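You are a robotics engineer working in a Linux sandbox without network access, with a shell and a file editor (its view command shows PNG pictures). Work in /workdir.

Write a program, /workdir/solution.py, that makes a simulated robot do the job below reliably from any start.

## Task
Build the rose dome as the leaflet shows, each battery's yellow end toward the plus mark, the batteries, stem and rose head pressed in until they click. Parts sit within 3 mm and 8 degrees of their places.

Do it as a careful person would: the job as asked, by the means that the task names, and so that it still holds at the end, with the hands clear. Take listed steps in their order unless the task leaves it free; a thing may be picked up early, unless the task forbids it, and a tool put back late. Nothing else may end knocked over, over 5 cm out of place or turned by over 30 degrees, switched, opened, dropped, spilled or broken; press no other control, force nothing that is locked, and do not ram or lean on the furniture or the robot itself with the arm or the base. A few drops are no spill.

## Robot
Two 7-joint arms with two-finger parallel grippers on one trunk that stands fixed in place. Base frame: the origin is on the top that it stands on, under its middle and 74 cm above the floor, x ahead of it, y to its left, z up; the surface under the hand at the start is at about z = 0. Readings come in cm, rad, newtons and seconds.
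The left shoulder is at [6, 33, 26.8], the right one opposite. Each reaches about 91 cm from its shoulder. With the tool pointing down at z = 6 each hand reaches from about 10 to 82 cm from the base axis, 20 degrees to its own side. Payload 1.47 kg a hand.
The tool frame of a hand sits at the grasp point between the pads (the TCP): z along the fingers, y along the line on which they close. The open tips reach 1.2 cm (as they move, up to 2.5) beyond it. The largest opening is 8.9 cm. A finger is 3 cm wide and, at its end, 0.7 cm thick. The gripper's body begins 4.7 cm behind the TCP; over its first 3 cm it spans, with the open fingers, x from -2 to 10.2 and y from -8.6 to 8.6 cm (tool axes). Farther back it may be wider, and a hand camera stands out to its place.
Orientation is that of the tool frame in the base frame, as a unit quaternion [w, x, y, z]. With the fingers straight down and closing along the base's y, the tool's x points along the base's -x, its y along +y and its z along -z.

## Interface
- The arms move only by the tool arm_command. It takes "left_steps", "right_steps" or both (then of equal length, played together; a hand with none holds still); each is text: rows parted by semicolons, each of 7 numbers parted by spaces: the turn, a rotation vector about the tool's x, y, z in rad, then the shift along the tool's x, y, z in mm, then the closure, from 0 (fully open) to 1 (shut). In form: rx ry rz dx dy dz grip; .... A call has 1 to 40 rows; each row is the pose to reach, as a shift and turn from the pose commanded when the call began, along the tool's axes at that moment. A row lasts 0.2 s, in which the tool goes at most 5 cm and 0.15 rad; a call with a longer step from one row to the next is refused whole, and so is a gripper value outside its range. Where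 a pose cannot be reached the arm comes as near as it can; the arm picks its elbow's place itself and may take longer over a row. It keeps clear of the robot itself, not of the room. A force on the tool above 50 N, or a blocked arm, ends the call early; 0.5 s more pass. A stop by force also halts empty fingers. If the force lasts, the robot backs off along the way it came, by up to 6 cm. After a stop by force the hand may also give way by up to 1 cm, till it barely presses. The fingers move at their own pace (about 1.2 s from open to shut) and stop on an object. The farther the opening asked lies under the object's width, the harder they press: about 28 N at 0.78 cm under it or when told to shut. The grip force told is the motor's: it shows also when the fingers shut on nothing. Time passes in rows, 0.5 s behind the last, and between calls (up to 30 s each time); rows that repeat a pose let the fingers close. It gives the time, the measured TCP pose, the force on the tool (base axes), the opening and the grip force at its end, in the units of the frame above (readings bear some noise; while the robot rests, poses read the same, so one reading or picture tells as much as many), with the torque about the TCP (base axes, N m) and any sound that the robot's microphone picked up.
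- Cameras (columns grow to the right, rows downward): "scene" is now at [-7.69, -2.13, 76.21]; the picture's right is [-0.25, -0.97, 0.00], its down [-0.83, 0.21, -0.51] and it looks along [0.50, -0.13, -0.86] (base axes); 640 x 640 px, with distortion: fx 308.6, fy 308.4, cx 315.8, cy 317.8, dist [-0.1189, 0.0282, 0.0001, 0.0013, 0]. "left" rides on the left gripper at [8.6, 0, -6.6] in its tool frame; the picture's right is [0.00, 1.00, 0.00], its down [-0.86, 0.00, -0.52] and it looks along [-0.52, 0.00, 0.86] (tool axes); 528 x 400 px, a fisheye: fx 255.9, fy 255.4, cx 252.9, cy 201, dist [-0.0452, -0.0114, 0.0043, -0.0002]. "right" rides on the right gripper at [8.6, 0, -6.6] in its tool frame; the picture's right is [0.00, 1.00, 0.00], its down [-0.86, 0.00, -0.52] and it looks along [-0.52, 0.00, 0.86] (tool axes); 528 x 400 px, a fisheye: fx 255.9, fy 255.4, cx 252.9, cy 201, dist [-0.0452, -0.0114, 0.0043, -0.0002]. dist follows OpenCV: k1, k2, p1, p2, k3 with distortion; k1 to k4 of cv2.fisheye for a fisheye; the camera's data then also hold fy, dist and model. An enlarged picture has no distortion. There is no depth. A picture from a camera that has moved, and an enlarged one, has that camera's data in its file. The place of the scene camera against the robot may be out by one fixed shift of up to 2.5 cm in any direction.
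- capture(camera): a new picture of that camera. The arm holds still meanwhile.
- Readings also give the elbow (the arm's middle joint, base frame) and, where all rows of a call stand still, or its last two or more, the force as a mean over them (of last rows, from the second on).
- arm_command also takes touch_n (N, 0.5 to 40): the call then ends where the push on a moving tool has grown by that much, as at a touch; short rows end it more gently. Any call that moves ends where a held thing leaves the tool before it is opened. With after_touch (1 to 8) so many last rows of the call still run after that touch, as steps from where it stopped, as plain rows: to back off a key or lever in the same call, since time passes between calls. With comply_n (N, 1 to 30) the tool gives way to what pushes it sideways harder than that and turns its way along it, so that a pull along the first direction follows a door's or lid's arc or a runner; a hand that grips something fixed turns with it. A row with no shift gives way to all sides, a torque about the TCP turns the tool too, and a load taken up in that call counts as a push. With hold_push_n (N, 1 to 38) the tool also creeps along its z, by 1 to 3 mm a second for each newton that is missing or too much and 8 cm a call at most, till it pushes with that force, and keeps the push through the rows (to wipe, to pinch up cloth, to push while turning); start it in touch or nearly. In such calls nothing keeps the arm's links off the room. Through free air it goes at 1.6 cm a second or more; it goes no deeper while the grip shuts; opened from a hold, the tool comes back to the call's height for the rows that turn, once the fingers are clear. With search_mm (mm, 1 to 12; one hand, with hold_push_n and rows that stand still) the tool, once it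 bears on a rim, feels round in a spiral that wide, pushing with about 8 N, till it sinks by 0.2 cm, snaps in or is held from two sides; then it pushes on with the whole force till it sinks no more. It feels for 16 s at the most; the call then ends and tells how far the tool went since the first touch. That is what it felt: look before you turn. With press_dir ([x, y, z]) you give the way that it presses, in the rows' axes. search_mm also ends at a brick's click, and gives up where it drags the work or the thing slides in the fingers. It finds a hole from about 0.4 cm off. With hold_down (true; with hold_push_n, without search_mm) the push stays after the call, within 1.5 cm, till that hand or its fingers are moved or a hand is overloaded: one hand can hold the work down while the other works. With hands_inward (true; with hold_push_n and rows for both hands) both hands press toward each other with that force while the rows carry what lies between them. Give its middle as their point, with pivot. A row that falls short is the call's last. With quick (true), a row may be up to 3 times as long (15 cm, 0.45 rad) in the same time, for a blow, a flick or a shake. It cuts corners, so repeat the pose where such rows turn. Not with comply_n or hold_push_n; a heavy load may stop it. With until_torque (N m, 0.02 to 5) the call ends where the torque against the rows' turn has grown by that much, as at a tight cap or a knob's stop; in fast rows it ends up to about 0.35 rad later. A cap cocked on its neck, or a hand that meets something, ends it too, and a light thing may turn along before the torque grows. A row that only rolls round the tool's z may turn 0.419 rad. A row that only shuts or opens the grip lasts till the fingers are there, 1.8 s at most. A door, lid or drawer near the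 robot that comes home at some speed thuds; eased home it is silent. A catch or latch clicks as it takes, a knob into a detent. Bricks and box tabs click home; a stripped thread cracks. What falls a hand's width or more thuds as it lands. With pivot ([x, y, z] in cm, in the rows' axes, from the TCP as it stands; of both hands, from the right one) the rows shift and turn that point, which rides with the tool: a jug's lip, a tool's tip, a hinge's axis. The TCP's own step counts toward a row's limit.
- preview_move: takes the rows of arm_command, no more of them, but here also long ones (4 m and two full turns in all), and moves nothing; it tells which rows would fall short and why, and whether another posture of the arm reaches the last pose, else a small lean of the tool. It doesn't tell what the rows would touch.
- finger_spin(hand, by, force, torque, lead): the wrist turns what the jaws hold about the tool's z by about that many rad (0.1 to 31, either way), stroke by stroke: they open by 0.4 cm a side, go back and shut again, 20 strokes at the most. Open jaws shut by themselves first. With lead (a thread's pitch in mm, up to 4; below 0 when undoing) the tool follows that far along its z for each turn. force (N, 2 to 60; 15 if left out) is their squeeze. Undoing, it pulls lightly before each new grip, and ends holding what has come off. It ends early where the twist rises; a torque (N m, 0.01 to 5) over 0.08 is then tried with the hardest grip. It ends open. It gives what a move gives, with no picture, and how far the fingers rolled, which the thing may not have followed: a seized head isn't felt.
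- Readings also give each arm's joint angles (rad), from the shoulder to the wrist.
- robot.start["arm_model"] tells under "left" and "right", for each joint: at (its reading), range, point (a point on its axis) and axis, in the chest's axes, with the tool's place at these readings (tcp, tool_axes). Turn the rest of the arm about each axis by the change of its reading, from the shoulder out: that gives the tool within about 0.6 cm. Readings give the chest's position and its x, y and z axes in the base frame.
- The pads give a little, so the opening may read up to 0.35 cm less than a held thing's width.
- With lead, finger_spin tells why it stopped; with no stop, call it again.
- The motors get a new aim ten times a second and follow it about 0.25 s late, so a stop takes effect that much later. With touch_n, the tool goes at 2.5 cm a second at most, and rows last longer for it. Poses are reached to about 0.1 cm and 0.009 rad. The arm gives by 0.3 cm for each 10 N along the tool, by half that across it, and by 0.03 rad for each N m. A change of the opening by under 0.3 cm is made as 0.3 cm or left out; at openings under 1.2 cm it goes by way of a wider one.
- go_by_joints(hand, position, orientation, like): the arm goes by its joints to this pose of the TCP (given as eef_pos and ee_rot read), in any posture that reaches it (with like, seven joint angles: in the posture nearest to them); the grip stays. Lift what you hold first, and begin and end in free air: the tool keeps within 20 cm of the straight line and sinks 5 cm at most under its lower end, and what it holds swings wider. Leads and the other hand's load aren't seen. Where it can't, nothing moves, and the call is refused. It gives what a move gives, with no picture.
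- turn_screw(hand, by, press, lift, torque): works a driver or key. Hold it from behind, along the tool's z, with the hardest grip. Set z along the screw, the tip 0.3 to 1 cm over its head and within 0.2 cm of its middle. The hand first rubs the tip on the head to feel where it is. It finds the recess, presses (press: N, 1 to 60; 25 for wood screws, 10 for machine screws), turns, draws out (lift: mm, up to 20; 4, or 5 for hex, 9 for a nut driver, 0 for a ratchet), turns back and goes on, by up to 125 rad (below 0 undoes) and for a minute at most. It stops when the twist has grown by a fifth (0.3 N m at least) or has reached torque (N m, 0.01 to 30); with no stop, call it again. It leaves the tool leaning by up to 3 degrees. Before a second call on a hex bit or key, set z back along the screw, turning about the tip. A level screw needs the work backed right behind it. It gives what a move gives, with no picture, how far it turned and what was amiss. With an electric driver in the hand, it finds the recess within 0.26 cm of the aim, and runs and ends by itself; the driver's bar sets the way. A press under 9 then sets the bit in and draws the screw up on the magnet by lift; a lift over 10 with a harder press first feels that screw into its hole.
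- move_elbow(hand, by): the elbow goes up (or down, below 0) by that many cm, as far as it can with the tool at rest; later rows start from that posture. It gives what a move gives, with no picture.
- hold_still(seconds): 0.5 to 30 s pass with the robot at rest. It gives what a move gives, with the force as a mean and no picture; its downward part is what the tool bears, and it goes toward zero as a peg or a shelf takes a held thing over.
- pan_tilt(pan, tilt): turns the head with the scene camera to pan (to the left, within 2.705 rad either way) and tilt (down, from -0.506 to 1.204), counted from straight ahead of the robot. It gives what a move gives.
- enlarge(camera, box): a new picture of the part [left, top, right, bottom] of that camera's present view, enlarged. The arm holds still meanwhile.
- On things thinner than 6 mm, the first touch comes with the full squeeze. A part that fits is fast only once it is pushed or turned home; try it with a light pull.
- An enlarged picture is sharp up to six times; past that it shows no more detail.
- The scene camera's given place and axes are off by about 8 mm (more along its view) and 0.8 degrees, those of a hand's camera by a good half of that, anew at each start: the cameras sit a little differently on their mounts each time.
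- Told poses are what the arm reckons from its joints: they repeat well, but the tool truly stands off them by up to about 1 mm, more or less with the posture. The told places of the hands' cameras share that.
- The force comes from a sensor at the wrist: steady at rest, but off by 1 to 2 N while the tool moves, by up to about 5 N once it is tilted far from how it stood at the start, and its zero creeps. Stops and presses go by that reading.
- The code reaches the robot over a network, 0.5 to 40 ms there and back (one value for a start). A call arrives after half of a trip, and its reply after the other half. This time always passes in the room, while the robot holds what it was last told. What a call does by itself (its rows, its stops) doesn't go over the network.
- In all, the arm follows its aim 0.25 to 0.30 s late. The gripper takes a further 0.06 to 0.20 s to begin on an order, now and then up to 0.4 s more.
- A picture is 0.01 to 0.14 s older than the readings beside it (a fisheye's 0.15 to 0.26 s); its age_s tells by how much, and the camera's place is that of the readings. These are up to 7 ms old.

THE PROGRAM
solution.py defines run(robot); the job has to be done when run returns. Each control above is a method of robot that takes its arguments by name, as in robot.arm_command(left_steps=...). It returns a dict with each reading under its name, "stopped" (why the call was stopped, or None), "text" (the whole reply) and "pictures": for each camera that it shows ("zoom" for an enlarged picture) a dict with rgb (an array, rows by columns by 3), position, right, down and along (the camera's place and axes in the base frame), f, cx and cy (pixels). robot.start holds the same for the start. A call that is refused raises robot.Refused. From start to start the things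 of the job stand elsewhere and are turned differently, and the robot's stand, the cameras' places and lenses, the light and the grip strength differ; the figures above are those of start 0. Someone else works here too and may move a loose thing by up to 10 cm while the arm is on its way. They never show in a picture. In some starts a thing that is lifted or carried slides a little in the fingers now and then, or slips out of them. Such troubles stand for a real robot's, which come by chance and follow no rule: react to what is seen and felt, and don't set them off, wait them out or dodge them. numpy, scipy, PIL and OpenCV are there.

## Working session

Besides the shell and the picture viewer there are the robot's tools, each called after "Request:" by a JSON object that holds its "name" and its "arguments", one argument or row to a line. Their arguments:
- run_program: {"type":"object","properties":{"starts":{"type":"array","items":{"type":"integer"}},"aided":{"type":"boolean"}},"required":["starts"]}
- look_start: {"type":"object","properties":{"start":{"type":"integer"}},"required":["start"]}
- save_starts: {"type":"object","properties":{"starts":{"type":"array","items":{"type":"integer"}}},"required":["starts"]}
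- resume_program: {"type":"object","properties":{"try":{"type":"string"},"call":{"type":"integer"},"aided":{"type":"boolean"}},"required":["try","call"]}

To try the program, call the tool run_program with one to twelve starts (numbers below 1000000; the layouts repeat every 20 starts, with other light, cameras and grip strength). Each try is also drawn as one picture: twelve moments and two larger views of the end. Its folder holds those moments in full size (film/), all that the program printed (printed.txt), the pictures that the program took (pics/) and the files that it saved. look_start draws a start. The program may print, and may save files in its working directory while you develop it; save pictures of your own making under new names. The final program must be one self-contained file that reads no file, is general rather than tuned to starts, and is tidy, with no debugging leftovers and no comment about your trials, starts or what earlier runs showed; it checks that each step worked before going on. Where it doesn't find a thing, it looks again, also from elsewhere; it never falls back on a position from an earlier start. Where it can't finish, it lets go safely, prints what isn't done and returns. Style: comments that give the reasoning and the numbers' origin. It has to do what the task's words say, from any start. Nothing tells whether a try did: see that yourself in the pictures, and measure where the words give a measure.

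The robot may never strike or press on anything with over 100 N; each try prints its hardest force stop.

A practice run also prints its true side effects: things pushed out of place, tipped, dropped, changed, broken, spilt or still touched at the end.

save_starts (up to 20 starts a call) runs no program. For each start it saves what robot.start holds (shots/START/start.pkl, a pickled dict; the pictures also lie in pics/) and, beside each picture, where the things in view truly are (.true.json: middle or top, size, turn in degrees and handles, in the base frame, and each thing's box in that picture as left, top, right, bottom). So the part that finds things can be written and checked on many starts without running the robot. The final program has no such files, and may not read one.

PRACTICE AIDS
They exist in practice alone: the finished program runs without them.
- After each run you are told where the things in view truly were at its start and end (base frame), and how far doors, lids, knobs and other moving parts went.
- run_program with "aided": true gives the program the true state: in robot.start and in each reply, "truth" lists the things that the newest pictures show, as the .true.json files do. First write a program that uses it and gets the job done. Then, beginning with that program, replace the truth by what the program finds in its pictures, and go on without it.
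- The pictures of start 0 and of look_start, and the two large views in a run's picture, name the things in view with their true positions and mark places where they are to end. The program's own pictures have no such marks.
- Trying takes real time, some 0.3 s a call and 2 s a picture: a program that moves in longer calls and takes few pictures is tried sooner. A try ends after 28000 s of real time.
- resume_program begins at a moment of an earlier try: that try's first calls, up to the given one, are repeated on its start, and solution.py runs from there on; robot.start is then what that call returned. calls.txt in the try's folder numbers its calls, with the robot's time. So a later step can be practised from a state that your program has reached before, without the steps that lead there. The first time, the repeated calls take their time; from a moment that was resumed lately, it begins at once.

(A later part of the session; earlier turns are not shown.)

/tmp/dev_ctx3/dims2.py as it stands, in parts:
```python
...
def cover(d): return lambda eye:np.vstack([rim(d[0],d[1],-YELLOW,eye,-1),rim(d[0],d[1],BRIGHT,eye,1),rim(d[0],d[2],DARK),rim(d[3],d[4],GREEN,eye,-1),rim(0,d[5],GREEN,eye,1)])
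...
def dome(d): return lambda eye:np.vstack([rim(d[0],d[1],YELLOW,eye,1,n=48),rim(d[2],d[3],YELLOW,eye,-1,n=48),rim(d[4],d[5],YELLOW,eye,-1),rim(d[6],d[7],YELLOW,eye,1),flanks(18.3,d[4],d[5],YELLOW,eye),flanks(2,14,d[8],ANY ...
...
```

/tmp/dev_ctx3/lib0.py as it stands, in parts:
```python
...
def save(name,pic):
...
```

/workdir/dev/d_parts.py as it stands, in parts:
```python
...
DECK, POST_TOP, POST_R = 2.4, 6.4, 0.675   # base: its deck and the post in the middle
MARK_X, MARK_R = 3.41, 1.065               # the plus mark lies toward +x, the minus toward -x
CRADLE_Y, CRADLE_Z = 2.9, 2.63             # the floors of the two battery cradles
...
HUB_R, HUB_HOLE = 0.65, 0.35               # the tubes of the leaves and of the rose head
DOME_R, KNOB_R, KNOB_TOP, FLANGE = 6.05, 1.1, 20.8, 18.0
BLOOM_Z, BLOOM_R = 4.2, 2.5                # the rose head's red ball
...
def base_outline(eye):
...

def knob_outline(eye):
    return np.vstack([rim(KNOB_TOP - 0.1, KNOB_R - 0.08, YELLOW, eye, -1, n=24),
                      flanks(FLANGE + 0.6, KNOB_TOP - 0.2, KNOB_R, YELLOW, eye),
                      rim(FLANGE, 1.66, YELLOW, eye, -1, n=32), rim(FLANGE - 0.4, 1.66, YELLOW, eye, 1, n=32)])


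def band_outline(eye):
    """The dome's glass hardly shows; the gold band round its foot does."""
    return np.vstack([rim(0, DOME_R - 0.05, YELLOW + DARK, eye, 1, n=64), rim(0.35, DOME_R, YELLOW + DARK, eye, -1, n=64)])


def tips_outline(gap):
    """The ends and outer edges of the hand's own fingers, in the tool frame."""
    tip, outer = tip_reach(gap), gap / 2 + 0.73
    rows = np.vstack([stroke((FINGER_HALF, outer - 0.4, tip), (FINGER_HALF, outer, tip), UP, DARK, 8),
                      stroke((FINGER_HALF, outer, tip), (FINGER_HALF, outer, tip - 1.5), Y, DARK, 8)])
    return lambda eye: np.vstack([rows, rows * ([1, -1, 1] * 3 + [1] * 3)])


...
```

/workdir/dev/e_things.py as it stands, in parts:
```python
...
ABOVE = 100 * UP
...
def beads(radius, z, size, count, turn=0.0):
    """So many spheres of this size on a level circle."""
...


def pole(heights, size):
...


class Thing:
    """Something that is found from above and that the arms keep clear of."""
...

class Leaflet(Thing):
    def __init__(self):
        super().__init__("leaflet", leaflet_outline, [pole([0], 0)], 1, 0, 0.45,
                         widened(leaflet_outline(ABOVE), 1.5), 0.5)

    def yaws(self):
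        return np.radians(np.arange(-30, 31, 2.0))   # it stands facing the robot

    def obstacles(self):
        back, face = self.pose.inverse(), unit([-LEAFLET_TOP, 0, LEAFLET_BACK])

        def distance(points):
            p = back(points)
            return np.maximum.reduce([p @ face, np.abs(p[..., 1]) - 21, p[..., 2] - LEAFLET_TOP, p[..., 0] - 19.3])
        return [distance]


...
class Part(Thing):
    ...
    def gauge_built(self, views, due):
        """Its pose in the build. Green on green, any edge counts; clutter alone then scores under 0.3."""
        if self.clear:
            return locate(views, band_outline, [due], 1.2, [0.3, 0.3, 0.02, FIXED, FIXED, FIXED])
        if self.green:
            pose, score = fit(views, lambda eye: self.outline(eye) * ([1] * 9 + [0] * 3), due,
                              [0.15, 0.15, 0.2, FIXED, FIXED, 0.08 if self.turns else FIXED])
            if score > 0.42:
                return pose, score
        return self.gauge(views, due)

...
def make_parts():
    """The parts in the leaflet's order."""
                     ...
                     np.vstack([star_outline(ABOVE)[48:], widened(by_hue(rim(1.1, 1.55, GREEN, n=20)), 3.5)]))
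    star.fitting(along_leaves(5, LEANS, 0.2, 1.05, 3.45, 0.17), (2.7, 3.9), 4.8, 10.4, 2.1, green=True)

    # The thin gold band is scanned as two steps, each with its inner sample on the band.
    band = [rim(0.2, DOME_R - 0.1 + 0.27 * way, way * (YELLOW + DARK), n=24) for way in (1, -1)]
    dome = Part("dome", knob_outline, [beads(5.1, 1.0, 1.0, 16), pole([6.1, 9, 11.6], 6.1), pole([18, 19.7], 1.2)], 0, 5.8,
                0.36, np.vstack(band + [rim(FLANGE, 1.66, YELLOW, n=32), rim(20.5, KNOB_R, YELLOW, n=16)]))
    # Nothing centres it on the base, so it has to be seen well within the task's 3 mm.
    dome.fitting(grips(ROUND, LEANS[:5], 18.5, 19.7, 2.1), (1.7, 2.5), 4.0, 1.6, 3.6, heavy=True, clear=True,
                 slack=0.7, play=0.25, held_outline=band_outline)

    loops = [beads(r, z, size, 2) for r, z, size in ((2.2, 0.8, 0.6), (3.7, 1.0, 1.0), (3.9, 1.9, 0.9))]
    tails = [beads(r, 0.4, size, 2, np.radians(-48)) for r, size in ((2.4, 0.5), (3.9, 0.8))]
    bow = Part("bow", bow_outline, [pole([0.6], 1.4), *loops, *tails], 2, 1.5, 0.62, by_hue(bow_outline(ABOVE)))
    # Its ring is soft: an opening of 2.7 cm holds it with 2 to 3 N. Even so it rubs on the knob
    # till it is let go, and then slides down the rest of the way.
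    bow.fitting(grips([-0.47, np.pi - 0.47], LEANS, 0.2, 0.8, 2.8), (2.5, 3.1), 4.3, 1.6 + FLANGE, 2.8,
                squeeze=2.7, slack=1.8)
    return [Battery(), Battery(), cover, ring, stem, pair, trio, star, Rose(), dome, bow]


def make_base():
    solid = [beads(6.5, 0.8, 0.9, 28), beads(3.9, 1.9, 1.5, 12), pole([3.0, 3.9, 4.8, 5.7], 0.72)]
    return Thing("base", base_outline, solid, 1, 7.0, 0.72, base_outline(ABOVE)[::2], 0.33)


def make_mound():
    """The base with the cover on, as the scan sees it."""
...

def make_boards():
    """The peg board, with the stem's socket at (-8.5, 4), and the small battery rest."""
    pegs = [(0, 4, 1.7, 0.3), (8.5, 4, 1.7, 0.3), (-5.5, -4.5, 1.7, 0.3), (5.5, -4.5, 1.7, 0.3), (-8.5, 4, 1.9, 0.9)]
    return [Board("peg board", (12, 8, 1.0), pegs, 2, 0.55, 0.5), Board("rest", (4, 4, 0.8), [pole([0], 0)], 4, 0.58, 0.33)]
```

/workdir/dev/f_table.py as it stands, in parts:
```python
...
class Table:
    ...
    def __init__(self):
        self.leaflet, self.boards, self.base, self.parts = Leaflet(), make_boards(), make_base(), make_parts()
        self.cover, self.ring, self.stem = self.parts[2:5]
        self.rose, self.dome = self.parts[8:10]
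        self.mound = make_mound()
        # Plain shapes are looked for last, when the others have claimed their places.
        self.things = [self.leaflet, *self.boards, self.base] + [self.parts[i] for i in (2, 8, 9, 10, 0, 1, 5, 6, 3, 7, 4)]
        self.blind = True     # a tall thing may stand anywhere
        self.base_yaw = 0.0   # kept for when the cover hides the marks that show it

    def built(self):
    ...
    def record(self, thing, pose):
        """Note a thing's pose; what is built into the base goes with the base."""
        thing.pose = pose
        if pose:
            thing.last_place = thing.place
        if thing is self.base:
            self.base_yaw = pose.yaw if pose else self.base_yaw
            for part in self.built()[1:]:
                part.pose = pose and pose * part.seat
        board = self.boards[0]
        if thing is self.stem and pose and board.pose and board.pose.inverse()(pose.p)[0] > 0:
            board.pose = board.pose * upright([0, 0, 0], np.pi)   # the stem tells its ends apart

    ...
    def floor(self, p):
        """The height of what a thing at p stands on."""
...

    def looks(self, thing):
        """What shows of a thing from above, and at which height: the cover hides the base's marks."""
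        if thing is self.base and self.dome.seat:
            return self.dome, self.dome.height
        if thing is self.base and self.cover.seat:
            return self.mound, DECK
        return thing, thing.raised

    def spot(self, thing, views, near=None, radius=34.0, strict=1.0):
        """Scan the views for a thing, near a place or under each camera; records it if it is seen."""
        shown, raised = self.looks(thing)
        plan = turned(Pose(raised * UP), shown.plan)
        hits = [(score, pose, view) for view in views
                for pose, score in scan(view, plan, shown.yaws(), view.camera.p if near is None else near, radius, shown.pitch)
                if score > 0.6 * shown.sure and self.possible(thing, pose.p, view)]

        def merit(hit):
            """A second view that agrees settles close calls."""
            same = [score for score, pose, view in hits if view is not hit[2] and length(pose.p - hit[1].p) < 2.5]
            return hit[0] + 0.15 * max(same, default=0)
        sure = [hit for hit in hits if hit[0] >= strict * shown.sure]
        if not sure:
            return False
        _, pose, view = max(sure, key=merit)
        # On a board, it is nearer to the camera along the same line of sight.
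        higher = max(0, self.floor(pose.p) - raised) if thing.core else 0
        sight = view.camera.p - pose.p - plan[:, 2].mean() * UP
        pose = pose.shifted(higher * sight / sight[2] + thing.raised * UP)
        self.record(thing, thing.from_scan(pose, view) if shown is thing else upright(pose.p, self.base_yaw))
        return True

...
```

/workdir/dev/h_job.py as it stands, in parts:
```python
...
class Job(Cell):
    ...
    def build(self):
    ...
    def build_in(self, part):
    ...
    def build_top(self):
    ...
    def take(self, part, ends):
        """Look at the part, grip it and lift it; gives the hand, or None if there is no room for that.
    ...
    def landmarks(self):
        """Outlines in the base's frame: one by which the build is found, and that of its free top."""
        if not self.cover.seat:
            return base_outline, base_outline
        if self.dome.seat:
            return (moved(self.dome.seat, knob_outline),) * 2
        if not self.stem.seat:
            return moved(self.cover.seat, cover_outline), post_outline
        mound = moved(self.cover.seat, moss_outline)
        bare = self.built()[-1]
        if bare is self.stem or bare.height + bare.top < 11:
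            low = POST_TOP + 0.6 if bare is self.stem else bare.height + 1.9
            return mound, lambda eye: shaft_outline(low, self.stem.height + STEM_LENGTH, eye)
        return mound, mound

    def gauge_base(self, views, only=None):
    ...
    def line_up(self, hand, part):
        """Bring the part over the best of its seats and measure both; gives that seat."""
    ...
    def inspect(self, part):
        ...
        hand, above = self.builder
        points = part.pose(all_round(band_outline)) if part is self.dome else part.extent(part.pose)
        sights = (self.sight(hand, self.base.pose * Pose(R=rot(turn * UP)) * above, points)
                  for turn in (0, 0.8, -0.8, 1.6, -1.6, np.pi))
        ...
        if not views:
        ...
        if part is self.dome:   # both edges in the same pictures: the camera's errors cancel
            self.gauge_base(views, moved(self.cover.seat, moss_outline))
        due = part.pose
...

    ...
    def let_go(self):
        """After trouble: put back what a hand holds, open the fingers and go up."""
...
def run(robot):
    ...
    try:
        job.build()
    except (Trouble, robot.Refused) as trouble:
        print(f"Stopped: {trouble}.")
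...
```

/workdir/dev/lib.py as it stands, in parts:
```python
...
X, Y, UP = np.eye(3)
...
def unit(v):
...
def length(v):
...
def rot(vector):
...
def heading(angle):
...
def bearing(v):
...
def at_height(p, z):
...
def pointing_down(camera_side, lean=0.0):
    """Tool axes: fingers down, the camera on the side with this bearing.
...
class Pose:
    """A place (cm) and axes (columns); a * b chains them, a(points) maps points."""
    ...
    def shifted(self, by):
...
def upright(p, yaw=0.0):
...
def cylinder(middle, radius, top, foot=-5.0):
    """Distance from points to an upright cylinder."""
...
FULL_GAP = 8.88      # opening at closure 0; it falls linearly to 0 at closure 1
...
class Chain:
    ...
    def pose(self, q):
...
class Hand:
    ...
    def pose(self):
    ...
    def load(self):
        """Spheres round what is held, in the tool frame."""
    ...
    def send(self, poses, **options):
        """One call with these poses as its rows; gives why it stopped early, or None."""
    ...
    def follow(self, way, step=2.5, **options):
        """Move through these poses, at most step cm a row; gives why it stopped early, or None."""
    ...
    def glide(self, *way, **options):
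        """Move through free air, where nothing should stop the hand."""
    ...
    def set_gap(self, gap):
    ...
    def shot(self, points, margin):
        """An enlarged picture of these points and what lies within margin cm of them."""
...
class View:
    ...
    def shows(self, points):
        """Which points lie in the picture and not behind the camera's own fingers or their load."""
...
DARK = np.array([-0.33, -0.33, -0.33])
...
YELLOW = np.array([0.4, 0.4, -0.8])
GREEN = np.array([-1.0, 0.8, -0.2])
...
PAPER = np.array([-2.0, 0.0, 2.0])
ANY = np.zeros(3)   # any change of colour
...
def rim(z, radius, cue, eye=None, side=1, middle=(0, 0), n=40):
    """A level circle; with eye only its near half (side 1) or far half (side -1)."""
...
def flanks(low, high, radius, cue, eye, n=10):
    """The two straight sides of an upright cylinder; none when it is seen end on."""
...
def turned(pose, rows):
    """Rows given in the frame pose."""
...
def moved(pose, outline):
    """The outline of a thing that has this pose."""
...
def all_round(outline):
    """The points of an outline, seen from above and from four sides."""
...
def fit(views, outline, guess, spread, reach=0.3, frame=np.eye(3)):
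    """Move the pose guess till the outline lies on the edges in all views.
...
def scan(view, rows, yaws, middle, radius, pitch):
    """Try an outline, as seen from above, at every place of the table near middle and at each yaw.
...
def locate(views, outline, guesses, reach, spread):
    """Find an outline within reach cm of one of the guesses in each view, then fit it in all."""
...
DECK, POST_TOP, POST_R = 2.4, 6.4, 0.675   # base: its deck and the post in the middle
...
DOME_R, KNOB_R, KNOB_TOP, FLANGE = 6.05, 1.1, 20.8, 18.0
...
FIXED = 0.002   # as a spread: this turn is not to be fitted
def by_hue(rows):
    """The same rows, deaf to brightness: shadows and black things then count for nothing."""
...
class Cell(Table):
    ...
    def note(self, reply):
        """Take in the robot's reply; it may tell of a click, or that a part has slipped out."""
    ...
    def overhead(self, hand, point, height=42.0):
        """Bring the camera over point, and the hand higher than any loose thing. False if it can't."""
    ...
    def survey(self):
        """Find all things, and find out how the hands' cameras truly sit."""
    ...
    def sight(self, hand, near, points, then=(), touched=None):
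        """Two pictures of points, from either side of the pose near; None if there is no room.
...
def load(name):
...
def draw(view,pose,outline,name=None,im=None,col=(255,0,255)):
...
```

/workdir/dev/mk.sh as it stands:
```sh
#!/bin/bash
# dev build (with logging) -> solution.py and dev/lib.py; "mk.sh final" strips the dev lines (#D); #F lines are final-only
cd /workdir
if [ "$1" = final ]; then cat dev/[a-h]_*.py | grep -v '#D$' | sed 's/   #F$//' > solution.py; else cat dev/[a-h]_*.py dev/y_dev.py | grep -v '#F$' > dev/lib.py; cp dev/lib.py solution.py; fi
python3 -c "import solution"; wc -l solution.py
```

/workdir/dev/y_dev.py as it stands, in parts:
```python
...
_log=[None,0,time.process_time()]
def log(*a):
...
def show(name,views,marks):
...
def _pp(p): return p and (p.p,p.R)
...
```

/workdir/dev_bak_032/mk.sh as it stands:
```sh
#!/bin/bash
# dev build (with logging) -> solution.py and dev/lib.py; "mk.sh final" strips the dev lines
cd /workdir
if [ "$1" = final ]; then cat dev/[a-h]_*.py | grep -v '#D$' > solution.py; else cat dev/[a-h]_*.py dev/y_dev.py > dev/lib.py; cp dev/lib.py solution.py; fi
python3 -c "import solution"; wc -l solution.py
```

```bash
cd /workdir && export OMP_NUM_THREADS=1 && cat > /tmp/t1.py <<'E'
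import sys,glob; sys.path.insert(0,'dev')
from lib import *
T={73:([36.8,-10.9],[36.8,-11.0]),63:([42.5,1.6],[42.4,1.5]),65:([38.6,-12],[38.7,-12]),67:([35.3,-6.2],[35.2,-6.2]),68:([36.8,5.5],[36.8,5.4]),71:([36.3,-1.9],[36.3,-1.9]),76:([27.2,-2.1],[27.1,-2.2])}
def arc(z,r,cue,eye,half):
    rows=rim(z,r,cue,n=72); return rows[rows[:,6:9]@heading(bearing(eye))>np.cos(half)]
for R1,R2 in((7.37,5.97),):
  for s in T:
    for f in sorted(glob.glob(f'runs/034_start{s}/v*lost_base0.pkl'))[:2]:
        vs=[load(f.replace('base0','base'+k)) for k in '01']; c=at_height(T[s][0],0)
        po=lambda e:arc(1.6,R1,PAPER,e,1.2); do=lambda e:arc(0,R2,DARK,e,0.9)
        p,sc=locate(vs,po,[Pose(c)],1.2,[.3,.3,.04,FIXED,FIXED,FIXED]); d,sd=locate(vs,do,[Pose(p.p+1.6*UP)],.7,[.3,.3,.002,FIXED,FIXED,FIXED])
        b=heading(bearing(vs[0].camera.p+vs[1].camera.p-2*c)); tr=at_height(np.subtract(T[s][1],T[s][0]),0)
        print(s,p.p-c,'%.2f'%sc,'dome',d.p-p.p-1.6*UP,'%.2f'%sd,'true',tr[:2],'err toward eye: plinth %.2f dome %.2f'%((p.p-c)@b,(d.p-p.p-tr)@b))
# scans
moss=by_hue(rim(1.5+DECK,5.2,GREEN)); pl=rim(1.6,7.37,PAPER,n=48); kn=np.vstack([rim(FLANGE+1.6,1.66,YELLOW,n=16),rim(22.1,KNOB_R,YELLOW,n=8)])
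for s in T:
    fs=sorted(glob.glob(f'runs/034_start{s}/v*glance_base0.pkl')); fs=fs[2:3]+fs[8:]+sorted(glob.glob(f'runs/034_start{s}/v*_find0.pkl'))[-2:]
    for f in fs:
        v=load(f); c=at_height(T[s][0],0); out=[]
        for plan in (moss,pl,np.vstack([moss,pl]),np.vstack([pl,kn])):
            h=scan(v,plan,[0],c,13,.33); ok=[(sc,length((p.p-c)[:2])) for p,sc in h if length((p.p-c)[:2])<1.5]; bad=max(sc for p,sc in h if length((p.p-c)[:2])>=1.5)
            out.append('%.2f(%.1f)/%.2f'%(*max(ok,default=(0,0)),bad))
        print(s,f.split('/')[-1][:14],*out)
E
python3 /tmp/t1.py
```

```text
73 [ 0.18 -0.01 -0.  ] 0.92 dome [-0.02 -0.1  -0.  ] 0.87 true [ 0.  -0.1] err toward eye: plinth 0.09 dome -0.01
73 [ 0.18  0.   -0.  ] 0.91 dome [-0.02 -0.1  -0.  ] 0.83 true [ 0.  -0.1] err toward eye: plinth 0.10 dome -0.01
63 [-0.04 -0.07 -0.  ] 0.96 dome [-0.07 -0.05 -0.  ] 0.89 true [-0.1 -0.1] err toward eye: plinth -0.08 dome 0.06
63 [-0.04 -0.08  0.  ] 0.89 dome [-0.08 -0.03 -0.  ] 0.89 true [-0.1 -0.1] err toward eye: plinth -0.09 dome 0.07
65 [ 0.01  0.01 -0.  ] 0.89 dome [ 0.14 -0.04 -0.  ] 0.82 true [0.1 0. ] err toward eye: plinth 0.01 dome -0.03
65 [ 0.01  0.02 -0.  ] 0.89 dome [ 0.11 -0.04 -0.  ] 0.78 true [0.1 0. ] err toward eye: plinth 0.02 dome -0.04
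67 [ 0.02 -0.04 -0.  ] 0.76 dome [-0.09  0.03  0.  ] 0.69 true [-0.1  0. ] err toward eye: plinth 0.02 dome 0.01
67 [ 0.01 -0.05 -0.01] 0.96 dome [-0.09  0.03 -0.  ] 0.69 true [-0.1  0. ] err toward eye: plinth 0.01 dome 0.01
68 [-0.    0.16 -0.  ] 0.86 dome [-0.01 -0.08 -0.  ] 0.78 true [ 0.  -0.1] err toward eye: plinth 0.07 dome -0.00
68 [-0.01  0.16  0.  ] 0.97 dome [-0.   -0.08  0.  ] 0.79 true [ 0.  -0.1] err toward eye: plinth 0.06 dome 0.00
71 [ 0.11  0.07 -0.  ] 0.97 dome [ 0.06 -0.01  0.  ] 0.76 true [0. 0.] err toward eye: plinth 0.11 dome 0.06
71 [ 0.1   0.06 -0.  ] 0.98 dome [ 0.06  0.02 -0.  ] 0.75 true [0. 0.] err toward eye: plinth 0.10 dome 0.06
76 [-0.03  0.06 -0.  ] 0.87 dome [-0.1  -0.08  0.  ] 0.82 true [-0.1 -0.1] err toward eye: plinth 0.07 dome 0.02
76 [-0.04  0.04 -0.  ] 0.76 dome [-0.08 -0.07  0.  ] 0.86 true [-0.1 -0.1] err toward eye: plinth 0.05 dome 0.03
73 v010_glance_ba 0.00(0.0)/0.18 0.87(0.0)/0.16 0.48(0.0)/0.11 0.56(0.0)/0.16
73 v046_glance_ba 0.97(0.3)/0.16 0.86(0.3)/0.19 0.91(0.3)/0.16 0.45(0.3)/0.13
73 v052_glance_ba 0.94(0.3)/0.15 0.84(0.0)/0.19 0.89(0.3)/0.15 0.42(0.0)/0.12
73 v058_glance_ba 0.94(0.3)/0.21 0.85(0.3)/0.17 0.89(0.3)/0.08 0.55(0.0)/0.13
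73 v073_find0.pkl 0.62(0.3)/0.14 0.82(0.3)/0.15 0.73(0.3)/0.10 0.57(0.5)/0.10
73 v074_find0.pkl 0.21(1.2)/0.17 0.47(0.3)/0.36 0.32(0.3)/0.19 0.59(0.3)/0.24
63 v010_glance_ba 0.00(0.0)/0.18 0.85(0.0)/0.22 0.47(0.0)/0.14 0.52(0.0)/0.17
63 v046_glance_ba 0.96(0.0)/0.15 0.88(0.0)/0.24 0.92(0.0)/0.17 0.41(0.0)/0.15
63 v052_glance_ba 0.96(0.0)/0.14 0.85(0.0)/0.25 0.90(0.0)/0.16 0.47(0.3)/0.17
63 v059_glance_ba 0.95(0.0)/0.21 0.87(0.0)/0.19 0.91(0.0)/0.10 0.54(0.0)/0.14
63 v078_find0.pkl 0.52(0.0)/0.16 0.49(1.4)/0.14 0.50(0.0)/0.13 0.32(1.4)/0.10
63 v079_find0.pkl 0.21(1.5)/0.17 0.54(0.0)/0.27 0.38(0.0)/0.12 0.60(0.0)/0.16
65 v010_glance_ba 0.00(0.0)/0.17 0.87(0.3)/0.17 0.48(0.3)/0.13 0.51(0.0)/0.17
65 v050_glance_ba 0.95(0.3)/0.16 0.88(0.3)/0.19 0.91(0.3)/0.14 0.51(0.3)/0.14
65 v056_glance_ba 0.95(0.0)/0.15 0.89(0.0)/0.20 0.92(0.0)/0.14 0.45(0.0)/0.14
65 v066_glance_ba 0.95(0.0)/0.20 0.89(0.0)/0.22 0.92(0.0)/0.13 0.58(0.0)/0.14
65 v083_find0.pkl 0.21(1.2)/0.15 0.45(0.0)/0.30 0.29(0.0)/0.17 0.58(0.0)/0.21
65 v084_find0.pkl 0.27(0.3)/0.16 0.62(0.0)/0.27 0.45(0.0)/0.13 0.67(0.0)/0.12
67 v010_glance_ba 0.00(0.0)/0.18 0.87(0.3)/0.16 0.48(0.3)/0.11 0.51(0.3)/0.19
67 v046_glance_ba 0.95(0.0)/0.16 0.84(0.0)/0.22 0.89(0.0)/0.14 0.44(0.0)/0.15
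67 v052_glance_ba 0.93(0.0)/0.17 0.83(0.0)/0.24 0.88(0.0)/0.16 0.43(0.3)/0.16
67 v058_glance_ba 0.95(0.0)/0.20 0.83(0.0)/0.26 0.89(0.0)/0.14 0.54(0.0)/0.18
67 v069_find0.pkl 0.29(1.0)/0.15 0.37(0.0)/0.42 0.26(0.0)/0.22 0.45(0.0)/0.28
67 v070_find0.pkl 0.30(0.5)/0.17 0.66(0.0)/0.44 0.43(0.0)/0.18 0.71(0.0)/0.30
68 v010_glance_ba 0.00(0.0)/0.16 0.92(0.3)/0.17 0.50(0.3)/0.11 0.54(0.3)/0.12
68 v046_glance_ba 0.96(0.0)/0.18 0.93(0.0)/0.23 0.95(0.0)/0.14 0.53(0.0)/0.15
68 v052_glance_ba 0.93(0.3)/0.13 0.87(0.3)/0.22 0.90(0.3)/0.13 0.48(0.0)/0.15
68 v059_glance_ba 0.95(0.3)/0.21 0.88(0.3)/0.26 0.92(0.3)/0.13 0.54(0.3)/0.19
68 v076_glance_ba 0.60(0.0)/0.14 0.38(0.9)/0.25 0.39(0.3)/0.11 0.31(1.2)/0.19
68 v082_glance_ba 0.61(0.0)/0.14 0.38(0.9)/0.25 0.37(0.3)/0.13 0.30(1.2)/0.18
68 v078_find0.pkl 0.30(0.9)/0.16 0.49(0.3)/0.29 0.36(0.3)/0.16 0.54(0.3)/0.19
68 v079_find0.pkl 0.25(0.0)/0.18 0.51(0.0)/0.29 0.39(0.0)/0.16 0.60(0.0)/0.20
71 v010_glance_ba 0.00(0.0)/0.19 0.91(0.0)/0.18 0.51(0.0)/0.10 0.54(0.0)/0.14
71 v046_glance_ba 0.92(0.0)/0.16 0.82(0.0)/0.22 0.86(0.0)/0.14 0.46(0.0)/0.14
71 v052_glance_ba 0.92(0.3)/0.15 0.81(0.0)/0.21 0.86(0.0)/0.15 0.43(0.0)/0.14
71 v058_glance_ba 0.94(0.0)/0.21 0.88(0.0)/0.27 0.91(0.0)/0.15 0.55(0.0)/0.18
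71 v077_find0.pkl 0.33(0.3)/0.15 0.42(0.3)/0.23 0.35(0.3)/0.13 0.31(0.3)/0.16
71 v078_find0.pkl 0.22(0.3)/0.19 0.69(0.0)/0.38 0.47(0.0)/0.18 0.71(0.0)/0.25
76 v010_glance_ba 0.00(0.0)/0.19 0.83(0.5)/0.19 0.46(0.5)/0.11 0.54(0.3)/0.17
76 v046_glance_ba 0.96(0.0)/0.17 0.89(0.0)/0.21 0.92(0.0)/0.14 0.45(0.0)/0.14
76 v052_glance_ba 0.96(0.0)/0.17 0.89(0.0)/0.22 0.92(0.0)/0.14 0.44(0.0)/0.14
76 v058_glance_ba 0.97(0.0)/0.23 0.89(0.0)/0.21 0.93(0.0)/0.11 0.58(0.0)/0.14
76 v073_find0.pkl 0.59(0.0)/0.15 0.87(0.0)/0.20 0.74(0.0)/0.12 0.51(0.0)/0.15
76 v074_find0.pkl 0.22(1.0)/0.16 0.43(0.0)/0.43 0.33(0.0)/0.24 0.56(0.0)/0.29
```

```bash
cd /workdir && export OMP_NUM_THREADS=1 && cat > /tmp/t2.py <<'E'
import sys,glob; sys.path.insert(0,'dev')
from lib import *
# knob: unroll around its rims to get the true profile
fs=sorted(glob.glob('runs/034_start*/v*take_dome0.pkl'))
def knob2(eye,cue=YELLOW,zt=KNOB_TOP-0.35,rt=1.08):
    flange=np.vstack([rim(FLANGE,1.66,cue,eye,-1,n=48),rim(FLANGE-0.4,1.66,cue,eye,1,n=48)])
    top=rim(KNOB_TOP-.05,0.95,cue,eye,-1,n=32)
    over=flange[:,:3]+np.linspace(0,1,8)[:,None,None]*(eye-flange[:,:3])*((KNOB_TOP-flange[:,2:3])/(eye[2]-flange[:,2:3]))
    return np.vstack([flange[length(over[...,:2]).min(0)>KNOB_R+.05],top,flanks(KNOB_TOP-1.1,KNOB_TOP-0.4,KNOB_R,cue,eye,4)])
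ims=[]
for f in fs:
    vs=[load(f.replace('dome0','dome'+k)) for k in '01']; g=Pose(*pickle.load(open(f.replace('/v','/m').replace('dome0','dome'),'rb'))[0]); out=[]
    for o in (knob_outline,knob2,lambda e:knob2(e,ANY)):
        p,s=locate(vs,o,[g.shifted([.5,.3,0])],1.6,[.3,.3,.5,FIXED,FIXED,FIXED]); out.append(f'{p.p-g.p} {s:.2f}')
        if o is knob2 and len(ims)<3: ims.append(np.hstack([draw(v,p,o) for v in vs]))
    print(f[5:23],g.p,*out)
Image.fromarray(np.vstack(ims[:2])).save('/tmp/a.jpg',quality=90)
E
python3 /tmp/t2.py
```

```text
034_start63/v061_t [ 45.35 -23.5   -0.15] [0.07 0.03 0.05] 0.30 [ 0.08 -0.    0.08] 0.42 [ 0.04 -0.03  0.09] 0.49
034_start65/v068_t [ 44.52 -35.69  -0.1 ] [0. 0. 0.] 0.36 [-0.    0.01  0.07] 0.39 [-0.08  0.01  0.  ] 0.48
034_start67/v060_t [ 46.11 -28.08  -0.1 ] [-0.  0. -0.] 0.33 [-0.   -0.02  0.05] 0.41 [0.   0.02 0.07] 0.50
034_start67/v073_t [35.15 -6.26  1.45] [0.1  0.03 0.09] 0.29 [0.12 0.02 0.15] 0.37 [0.11 0.01 0.16] 0.46
034_start67/v074_t [35.21 -6.2   1.55] [0. 0. 0.] 0.23 [-0.01 -0.03  0.02] 0.37 [ 0.   -0.02  0.05] 0.47
034_start68/v061_t [ 46.88 -32.77  -0.13] [ 0.03 -0.01  0.05] 0.34 [ 0.03 -0.02  0.13] 0.45 [ 0.03 -0.02  0.13] 0.53
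034_start68/v063_t [ 46.9  -32.78  -0.07] [-0. -0. -0.] 0.36 [-0.01 -0.01  0.07] 0.52 [ 0.04 -0.01  0.11] 0.49
034_start71/v060_t [ 47.09 -26.34  -0.07] [-0.    0.01 -0.03] 0.33 [ 0.01 -0.01  0.08] 0.45 [0.06 0.01 0.12] 0.55
034_start73/v060_t [ 56.54 -32.51  -0.19] [-0.  0.  0.] 0.35 [ 0.   -0.01  0.08] 0.56 [ 0.02 -0.04  0.11] 0.53
034_start76/v060_t [ 42.74 -35.86  -0.14] [ 0.   -0.01  0.02] 0.37 [ 0.02 -0.01  0.13] 0.48 [-0.03  0.03  0.07] 0.49
034_start76/v063_t [ 42.62 -36.14  -0.09] [0. 0. 0.] 0.36 [-0.    0.02  0.05] 0.48 [0.02 0.04 0.08] 0.54
```

View /tmp/a.jpg

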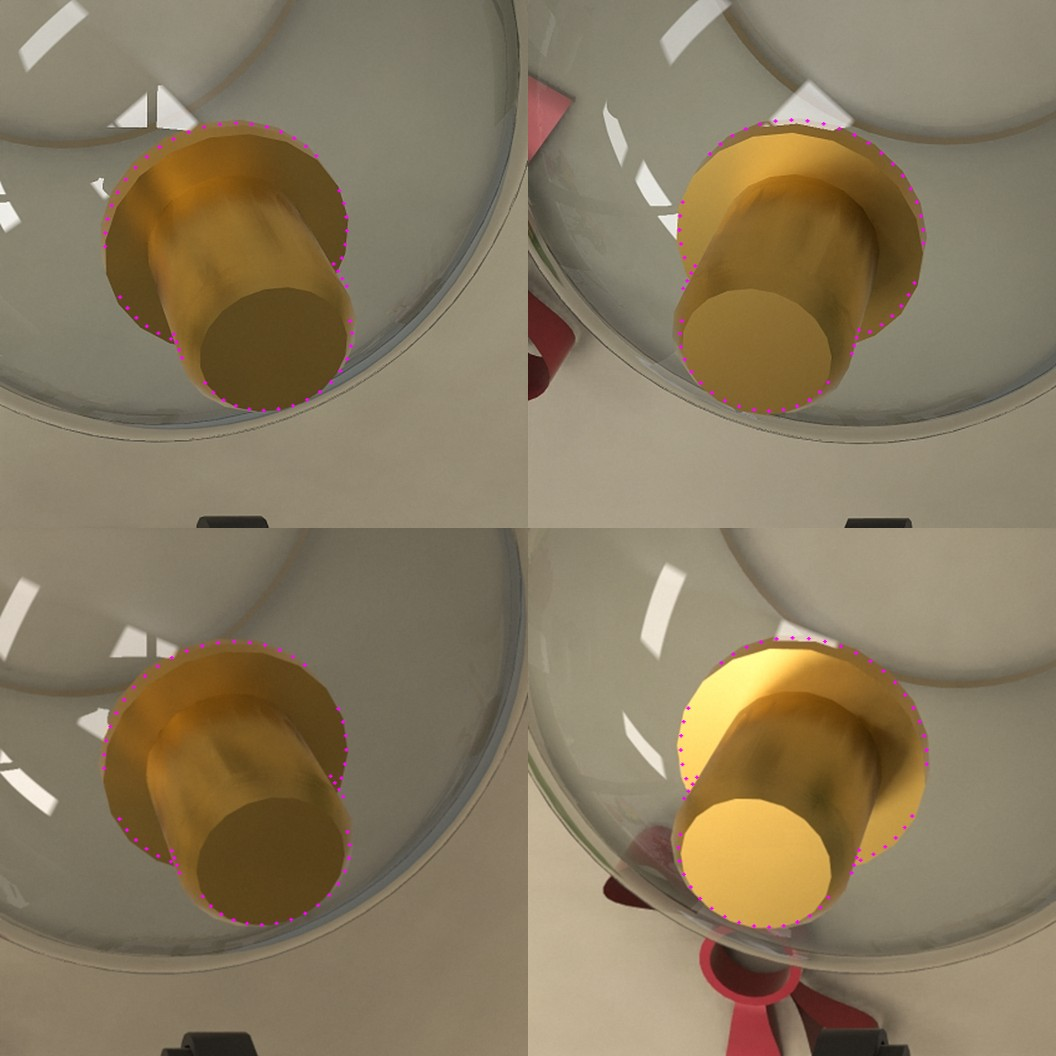

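```bash
cd /workdir && export OMP_NUM_THREADS=1 && cat > /tmp/t2.py <<'E'
import sys,glob; sys.path.insert(0,'dev')
from lib import *
fs=sorted(glob.glob('runs/034_start*/v*take_dome0.pkl'))
def knob2(eye,rf=1.66,low=.4,rt=.95,dz=.05,rk=1.1,cue=YELLOW):
    flange=np.vstack([rim(FLANGE,rf,cue,eye,-1,n=48),rim(FLANGE-low,rf,cue,eye,1,n=48)])
    way=unit(eye-flange[:,:3]); over=flange[:,:3]+np.linspace(0,KNOB_TOP-FLANGE+.4,8)[:,None,None]*way/way[:,2:]
    return np.vstack([flange[length(over[...,:2]).min(0)>KNOB_R+.05],rim(KNOB_TOP-dz,rt,cue,eye,-1,n=32),flanks(KNOB_TOP-1.1,KNOB_TOP-0.4,rk,cue,eye,4)])
D=[([load(f.replace('dome0','dome'+k)) for k in '01'],Pose(*pickle.load(open(f.replace('/v','/m').replace('dome0','dome'),'rb'))[0])) for f in fs[::2]]
def ev(**k):
    r=[fit(vs,lambda e:knob2(e,**k),g,[.3,.3,.5,FIXED,FIXED,FIXED]) for vs,g in D]; return np.mean([s for p,s in r]),np.min([s for p,s in r]),np.mean([p.p[2]%1.6 if p.p[2]>1 and 0 else p.p[2]-1.6*(p.p[2]>1) for p,s in r])
k=dict(rf=1.66,low=.4,rt=.95,dz=.05,rk=1.1); best=ev(**k)
for it in range(3):
  for n,d in(('rf',.02),('low',.1),('rt',.04),('dz',.1),('rk',.03)):
    for s in(1,-1):
        while True:
            k2=dict(k); k2[n]+=s*d; e=ev(**k2)
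            if e[0]>best[0]+.003: k,best=k2,e
            else: break
  print(k,np.round(best,2))
print(ev(**k,cue=ANY))
E
python3 /tmp/t2.py
```

```text
{'rf': 1.7, 'low': 0.4, 'rt': 0.95, 'dz': 0.05, 'rk': 1.07} [ 0.72  0.55 -0.08]
{'rf': 1.7, 'low': 0.4, 'rt': 0.95, 'dz': 0.05, 'rk': 1.07} [ 0.72  0.55 -0.08]
{'rf': 1.7, 'low': 0.4, 'rt': 0.95, 'dz': 0.05, 'rk': 1.07} [ 0.72  0.55 -0.08]
(0.7365044758430491, 0.63362727948662, -0.06288324051335213)
```

```bash
cd /workdir && export OMP_NUM_THREADS=1 && python3 - <<'E'
import sys; sys.path.insert(0,'dev'); from ed import *
sub('d_parts.py',"MARK_X, MARK_R =","PLINTH_R, PLINTH_TOP = 7.37, 1.6           # its marble foot, on which the dome stands\nMARK_X, MARK_R =")
cut('d_parts.py',"def knob_outline","def band_outline",'''def knob_outline(eye):
    """The gold knob on the dome, and as much of its flange as the knob does not hide."""
    flange = np.vstack([rim(FLANGE, 1.7, YELLOW, eye, -1, n=48), rim(FLANGE - 0.4, 1.7, YELLOW, eye, 1, n=48)])
    way = eye - flange[:, :3]
    sights = flange[:, :3] + np.linspace(0, KNOB_TOP - FLANGE + 0.4, 8)[:, None, None] * way / way[:, 2:]
    return np.vstack([flange[length(sights[..., :2]).min(0) > KNOB_R + 0.08], rim(KNOB_TOP - 0.05, 0.95, YELLOW, eye, -1, n=32),
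                      flanks(KNOB_TOP - 1.1, KNOB_TOP - 0.4, KNOB_R, YELLOW, eye, 4)])


''')
sub('d_parts.py',"6.05, 1.1, 20.8, 18.0","6.05, 1.07, 20.8, 18.0")
sub('d_parts.py',"def tips_outline",'''def near_arc(z, radius, cue, half, eye):
    """A level circle up to the angle half on either side of the eye; the dome's glass blurs the rest."""
    rows = rim(z, radius, cue, n=72)
    return rows[rows[:, 6:9] @ heading(bearing(eye)) > np.cos(half)]


plinth_outline = partial(near_arc, PLINTH_TOP, PLINTH_R, PAPER, 1.2)
dome_foot_outline = partial(near_arc, 0, DOME_R - 0.06, DARK, 0.9)   # on the marble its band is a dark line


def tips_outline''')
sub('e_things.py',"return locate(views, band_outline, [due], 1.2, [0.3, 0.3, 0.02, FIXED, FIXED, FIXED])","return locate(views, dome_foot_outline, [due], 0.9, [0.3, 0.3, FIXED, FIXED, FIXED, FIXED])")
sub('e_things.py',"class Leaflet(Thing):",'''class Base(Thing):
    def __init__(self):
        cradles = [(x, y, 2.8, 1.0) for x in (-1.9, 0, 1.9) for y in (CRADLE_Y, -CRADLE_Y)]
        super().__init__("base", base_outline, [cradles, pole([3.0, 3.9, 4.8, 5.7], 0.72)], 1, 7.0, 0.72,
                         base_outline(ABOVE)[::2], 0.33)
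        # What the scan sees of it when the cover hides its marks, and when the dome is on as well.
        covered = np.vstack([rim(PLINTH_TOP, PLINTH_R, PAPER, n=48), by_hue(rim(DECK + 1.5, 5.2, GREEN))])
        knob = np.vstack([rim(PLINTH_TOP + FLANGE, 1.7, YELLOW, n=16), rim(PLINTH_TOP + KNOB_TOP, 1.0, YELLOW, n=8)])
        self.covered, self.domed = (Thing("base", None, self.solid, 0, 7.0, sure, plan, 0.33)
                                    for sure, plan in ((0.6, covered), (0.3, np.vstack([covered, knob]))))

    def from_scan(self, pose, view):
        """The parts are lined up with its marks, so the scan's steps of 10 degrees are not good enough."""
        exact, score = fit([view], base_outline, pose, [0.4, 0.4, FIXED, FIXED, FIXED, 0.15], 0.6)
        return exact if score > 0.3 else pose

    def obstacles(self):
        return super().obstacles() + [cylinder(self.pose.p, PLINTH_R, PLINTH_TOP), cylinder(self.pose.p, 5.3, DECK)]


class Leaflet(Thing):''')
cut('e_things.py',"def make_base():","def make_boards():","")
sub('e_things.py',"4.0, 1.6, 3.6, heavy=True","4.0, PLINTH_TOP, 3.6, heavy=True")
sub('e_things.py',"4.3, 1.6 + FLANGE, 2.8,","4.3, PLINTH_TOP + FLANGE, 2.8,")
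sub('f_table.py',"make_boards(), make_base(), make_parts()","make_boards(), Base(), make_parts()")
sub('f_table.py',"        self.mound = make_mound()\n","")
cut('f_table.py',"    def looks(self, thing):","    def spot(",'''    def looks(self, thing):
        """The thing as it shows from above at this stage of the build."""
        if thing is self.base and self.cover.seat:
            return self.base.domed if self.dome.seat else self.base.covered
        return thing

''')
sub('f_table.py',"        shown, raised = self.looks(thing)\n        plan = turned(Pose(raised * UP), shown.plan)","        shown = self.looks(thing)\n        plan = turned(Pose(thing.raised * UP), shown.plan)")
sub('f_table.py',"max(0, self.floor(pose.p) - raised) if","max(0, self.floor(pose.p) - thing.raised) if")
sub('f_table.py',"                shown, raised = self.looks(thing)\n                place = thing.place\n                if view.shows(upright(at_height(place, raised), thing.pose.yaw)(shown.plan[:, :3])).mean() > 0.85:",
"                place = thing.place\n                if view.shows(upright(at_height(place, thing.raised), thing.pose.yaw)(self.looks(thing).plan[:, :3])).mean() > 0.85:")
sub('h_job.py',"        mound = moved(self.cover.seat, moss_outline)\n","        moss = moved(self.cover.seat, moss_outline)\n\n        def mound(eye):\n            return np.vstack([moss(eye), plinth_outline(eye)])\n")
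sub('h_job.py',"points = part.pose(all_round(band_outline)) if part is self.dome","points = self.base.pose(all_round(plinth_outline)) if part is self.dome")
sub('h_job.py',"self.gauge_base(views, moved(self.cover.seat, moss_outline))","self.gauge_base(views, plinth_outline)")
sub('h_job.py',"        job.build()\n","        if not experiment(job):   #D\n            job.build()   #D\n        job.build()   #F\n")
open('dev/y_dev.py','a').write('''
import os
def start_no():
    try: return int(os.getcwd().split('start')[-1].split('/')[0])
    except Exception: return -1
def true_of(j,part,near):
    T=[t for t in j.robot.capture(camera='scene').get('truth',[])+j.last.get('truth',[]) if t['name'].split()[-1]==part.name.split()[-1]]
    return min(T,key=lambda t:length((np.array(t['centre'])-near)[:2]),default=None)
def shake_off(j,hand,rnd,side=4.5):
    part=hand.part; hand.glide(hand.aim*Pose([0,rnd.uniform(-side,side),0]))
    c=hand.aim(hand.held.p); w=unit(rnd.normal(size=3)*[1,1,0])*rnd.uniform(0,.6)*(not part.heavy)
    hand.follow([Pose(c+.7*UP,rot(w))*Pose(-c)*hand.aim]); hand.part=None; part.last_place=c
    hand.closure=float(np.clip(1-(hand.gap+1.5)/FULL_GAP,0,1)); v=rnd.normal(size=3)*[.25,.25,0]
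    hand.send([hand.aim.shifted(v*k) for k in range(1,5)]); log('DROPPED',part.name,c,w); return c
def experiment(j):
    n=start_no(); log('start',n,os.getcwd())
    if not 1000<=n<2000: return False
    rnd=np.random.default_rng(n); j.survey(); P=j.parts
    plan=['--BDDD----D','--BBBDDD---','--BBBBDDD--','--BBBBBDD-D','DDDD------D'][n//100%10]
    for part,what in zip(P,plan):
      try:
        log('=====',part.name,j.last['clock'])
        if what=='B': j.build_in(part)
        if what=='D':
            hand=j.take(part,j.ways_in); j.line_up(hand,part)
            if part is P[-1]: hand.follow([Pose(at_height(hand.aim.p,24),hand.aim.R)])
            c=shake_off(j,hand,rnd); j.overhead(hand,c); j.note(j.robot.capture(camera=hand.name)); t=true_of(j,part,c); log('TRUE',part.name,t,'base',j.base.pose.p,j.base.pose.yaw)
            if not t: continue
            c=np.array(t['centre']); j.overhead(hand,c); vs=[hand.shot(at_height(c,0),22),hand.shot(c,9)]; hand.set_gap(5)
            for sd in (0,2.0,4.0):
                hi=j.build_top()+3 if length((c-j.base.pose.p)[:2])<9 else 7.5
                for d in (0,.5,-.5):
                    v=j.sight(hand,Pose(at_height(c,hi),pointing_down(sd+d)),c+beads(3.5,0,0,8)[:,:3])
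                    if v: vs+=v; break
            show('drop_'+part.name,vs,[]); pickle.dump((t,_pp(j.base.pose),[p.name for p in j.built()],[_pp(p.seat) for p in j.built()[1:]]),open(f't{_log[1]:03d}.pkl','wb')); j.overhead(hand,c)
      except Trouble as e: log('TROUBLE',e); j.let_go()
    return True
''')
E
dev/mk.sh; timeout 560 python3 dev/fake.py 3 11; cat runs/034_start63/calls.txt | head -3; python3 -c "
import json;print(json.load(open('shots/0/pics/000_scene.true.json'))[1] if isinstance(json.load(open('shots/0/pics/000_scene.true.json')),list) else 0)"; cat dev/truth.py
```

```text
2168 solution.py
3 23s 87 158 l l l l l r l l l r l
11 23s 92 158 l l l r l l r r l r r
1 1.2 s arm_command
2 2.4 s arm_command
3 5.1 s go_by_joints
0
import json,pickle
def truth(s):
    th={}
    for c in ['scene','left','right']:
        for t in json.load(open(f'/workdir/shots/{s%20}/pics/000_{c}.true.json'))['things']:
            th[(t['name'],tuple(t['centre']))]=t
    return list(th.values())
```

```bash
cd /workdir && cp solution.py /tmp/sol_keep.py && cat > solution.py <<'E'
import os,sys
def run(robot):
    print(os.getcwd(), list(robot.start.keys())[-8:])
    print(robot.start['truth'][3])
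E
```

```text
(no output)
```

Request:
{"name": "run_program", "arguments": {
  "starts": [1001],
  "aided": true
}}

```text
start 1001: the program ran to its end; ended at 0 s after 0 calls; force stops 0; side effects: none; picture: runs/035_start1001/film.png
truly, at the start (base frame, cm): marble dome base middle [33.2, 2.5, 3.2], turned -170.0 degrees; moss cover middle [17.3, -16.1, 2.0], turned -151.0 degrees; light ring middle [29.4, 28.4, 0.6], turned -151.0 degrees; large leaf pair middle [19.1, 30.6, 0.9], turned -153.0 degrees; small leaf trio middle [34.9, 46.8, 1.0], turned -14.0 degrees; sepal star middle [48.6, 11.6, 0.6], turned 72.0 degrees; clear dome middle [38.7, -14.6, 10.4], turned -169.0 degrees; satin bow middle [33.0, -33.3, 1.4], turned -67.0 degrees; battery middle [15.7, 1.4, 0.7], turned -145.0 degrees; battery middle [46.6, 5.3, 0.7], turned 97.0 degrees; rose stem middle [47.8, 44.0, 5.1], turned -90.0 degrees; silk rose head middle [57.7, 44.0, 2.0], turned -12.0 degrees; battery rest middle [28.3, 19.5, 0.6], turned -90.0 degrees; peg board middle [43.8, 35.5, 1.4], turned -90.0 degrees; leaflet middle [63.9, 8.1, 13.3], turned -90.0 degrees
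truly, at the end (base frame, cm): marble dome base middle [33.2, 2.5, 3.2], turned -170.0 degrees; moss cover middle [17.3, -16.1, 2.0], turned -151.0 degrees; light ring middle [29.4, 28.4, 0.6], turned -151.0 degrees; large leaf pair middle [19.1, 30.6, 0.9], turned -153.0 degrees; small leaf trio middle [34.9, 46.8, 1.0], turned -14.0 degrees; sepal star middle [48.6, 11.6, 0.6], turned 72.0 degrees; clear dome middle [38.7, -14.6, 10.4], turned -169.0 degrees; satin bow middle [33.0, -33.3, 1.4], turned -67.0 degrees; battery middle [15.7, 1.4, 0.7], turned -145.0 degrees; battery middle [46.6, 5.3, 0.7], turned 97.0 degrees; rose stem middle [47.8, 44.0, 5.1], turned -90.0 degrees; silk rose head middle [57.7, 44.0, 2.0], turned -12.0 degrees; battery rest middle [28.3, 19.5, 0.6], turned -90.0 degrees; peg board middle [43.8, 35.5, 1.4], turned -90.0 degrees; leaflet middle [63.9, 8.1, 13.3], turned -90.0 degrees
/workdir/runs/035_start1001 ['right_joint angles', 'right_elbow', 'chest position', 'chest axes', 'head pan, tilt', 'truth', 'pictures', 'arm_model']
{'name': 'large leaf pair', 'centre': [19.1, 30.6, 0.9], 'size': [9.2, 3.0, 1.9], 'yaw': -153.0, 'tilt': 0, 'foot_top_z': [0.0, 1.9]}
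```

```bash
cd /workdir && dev/mk.sh
```

```text
2168 solution.py
```

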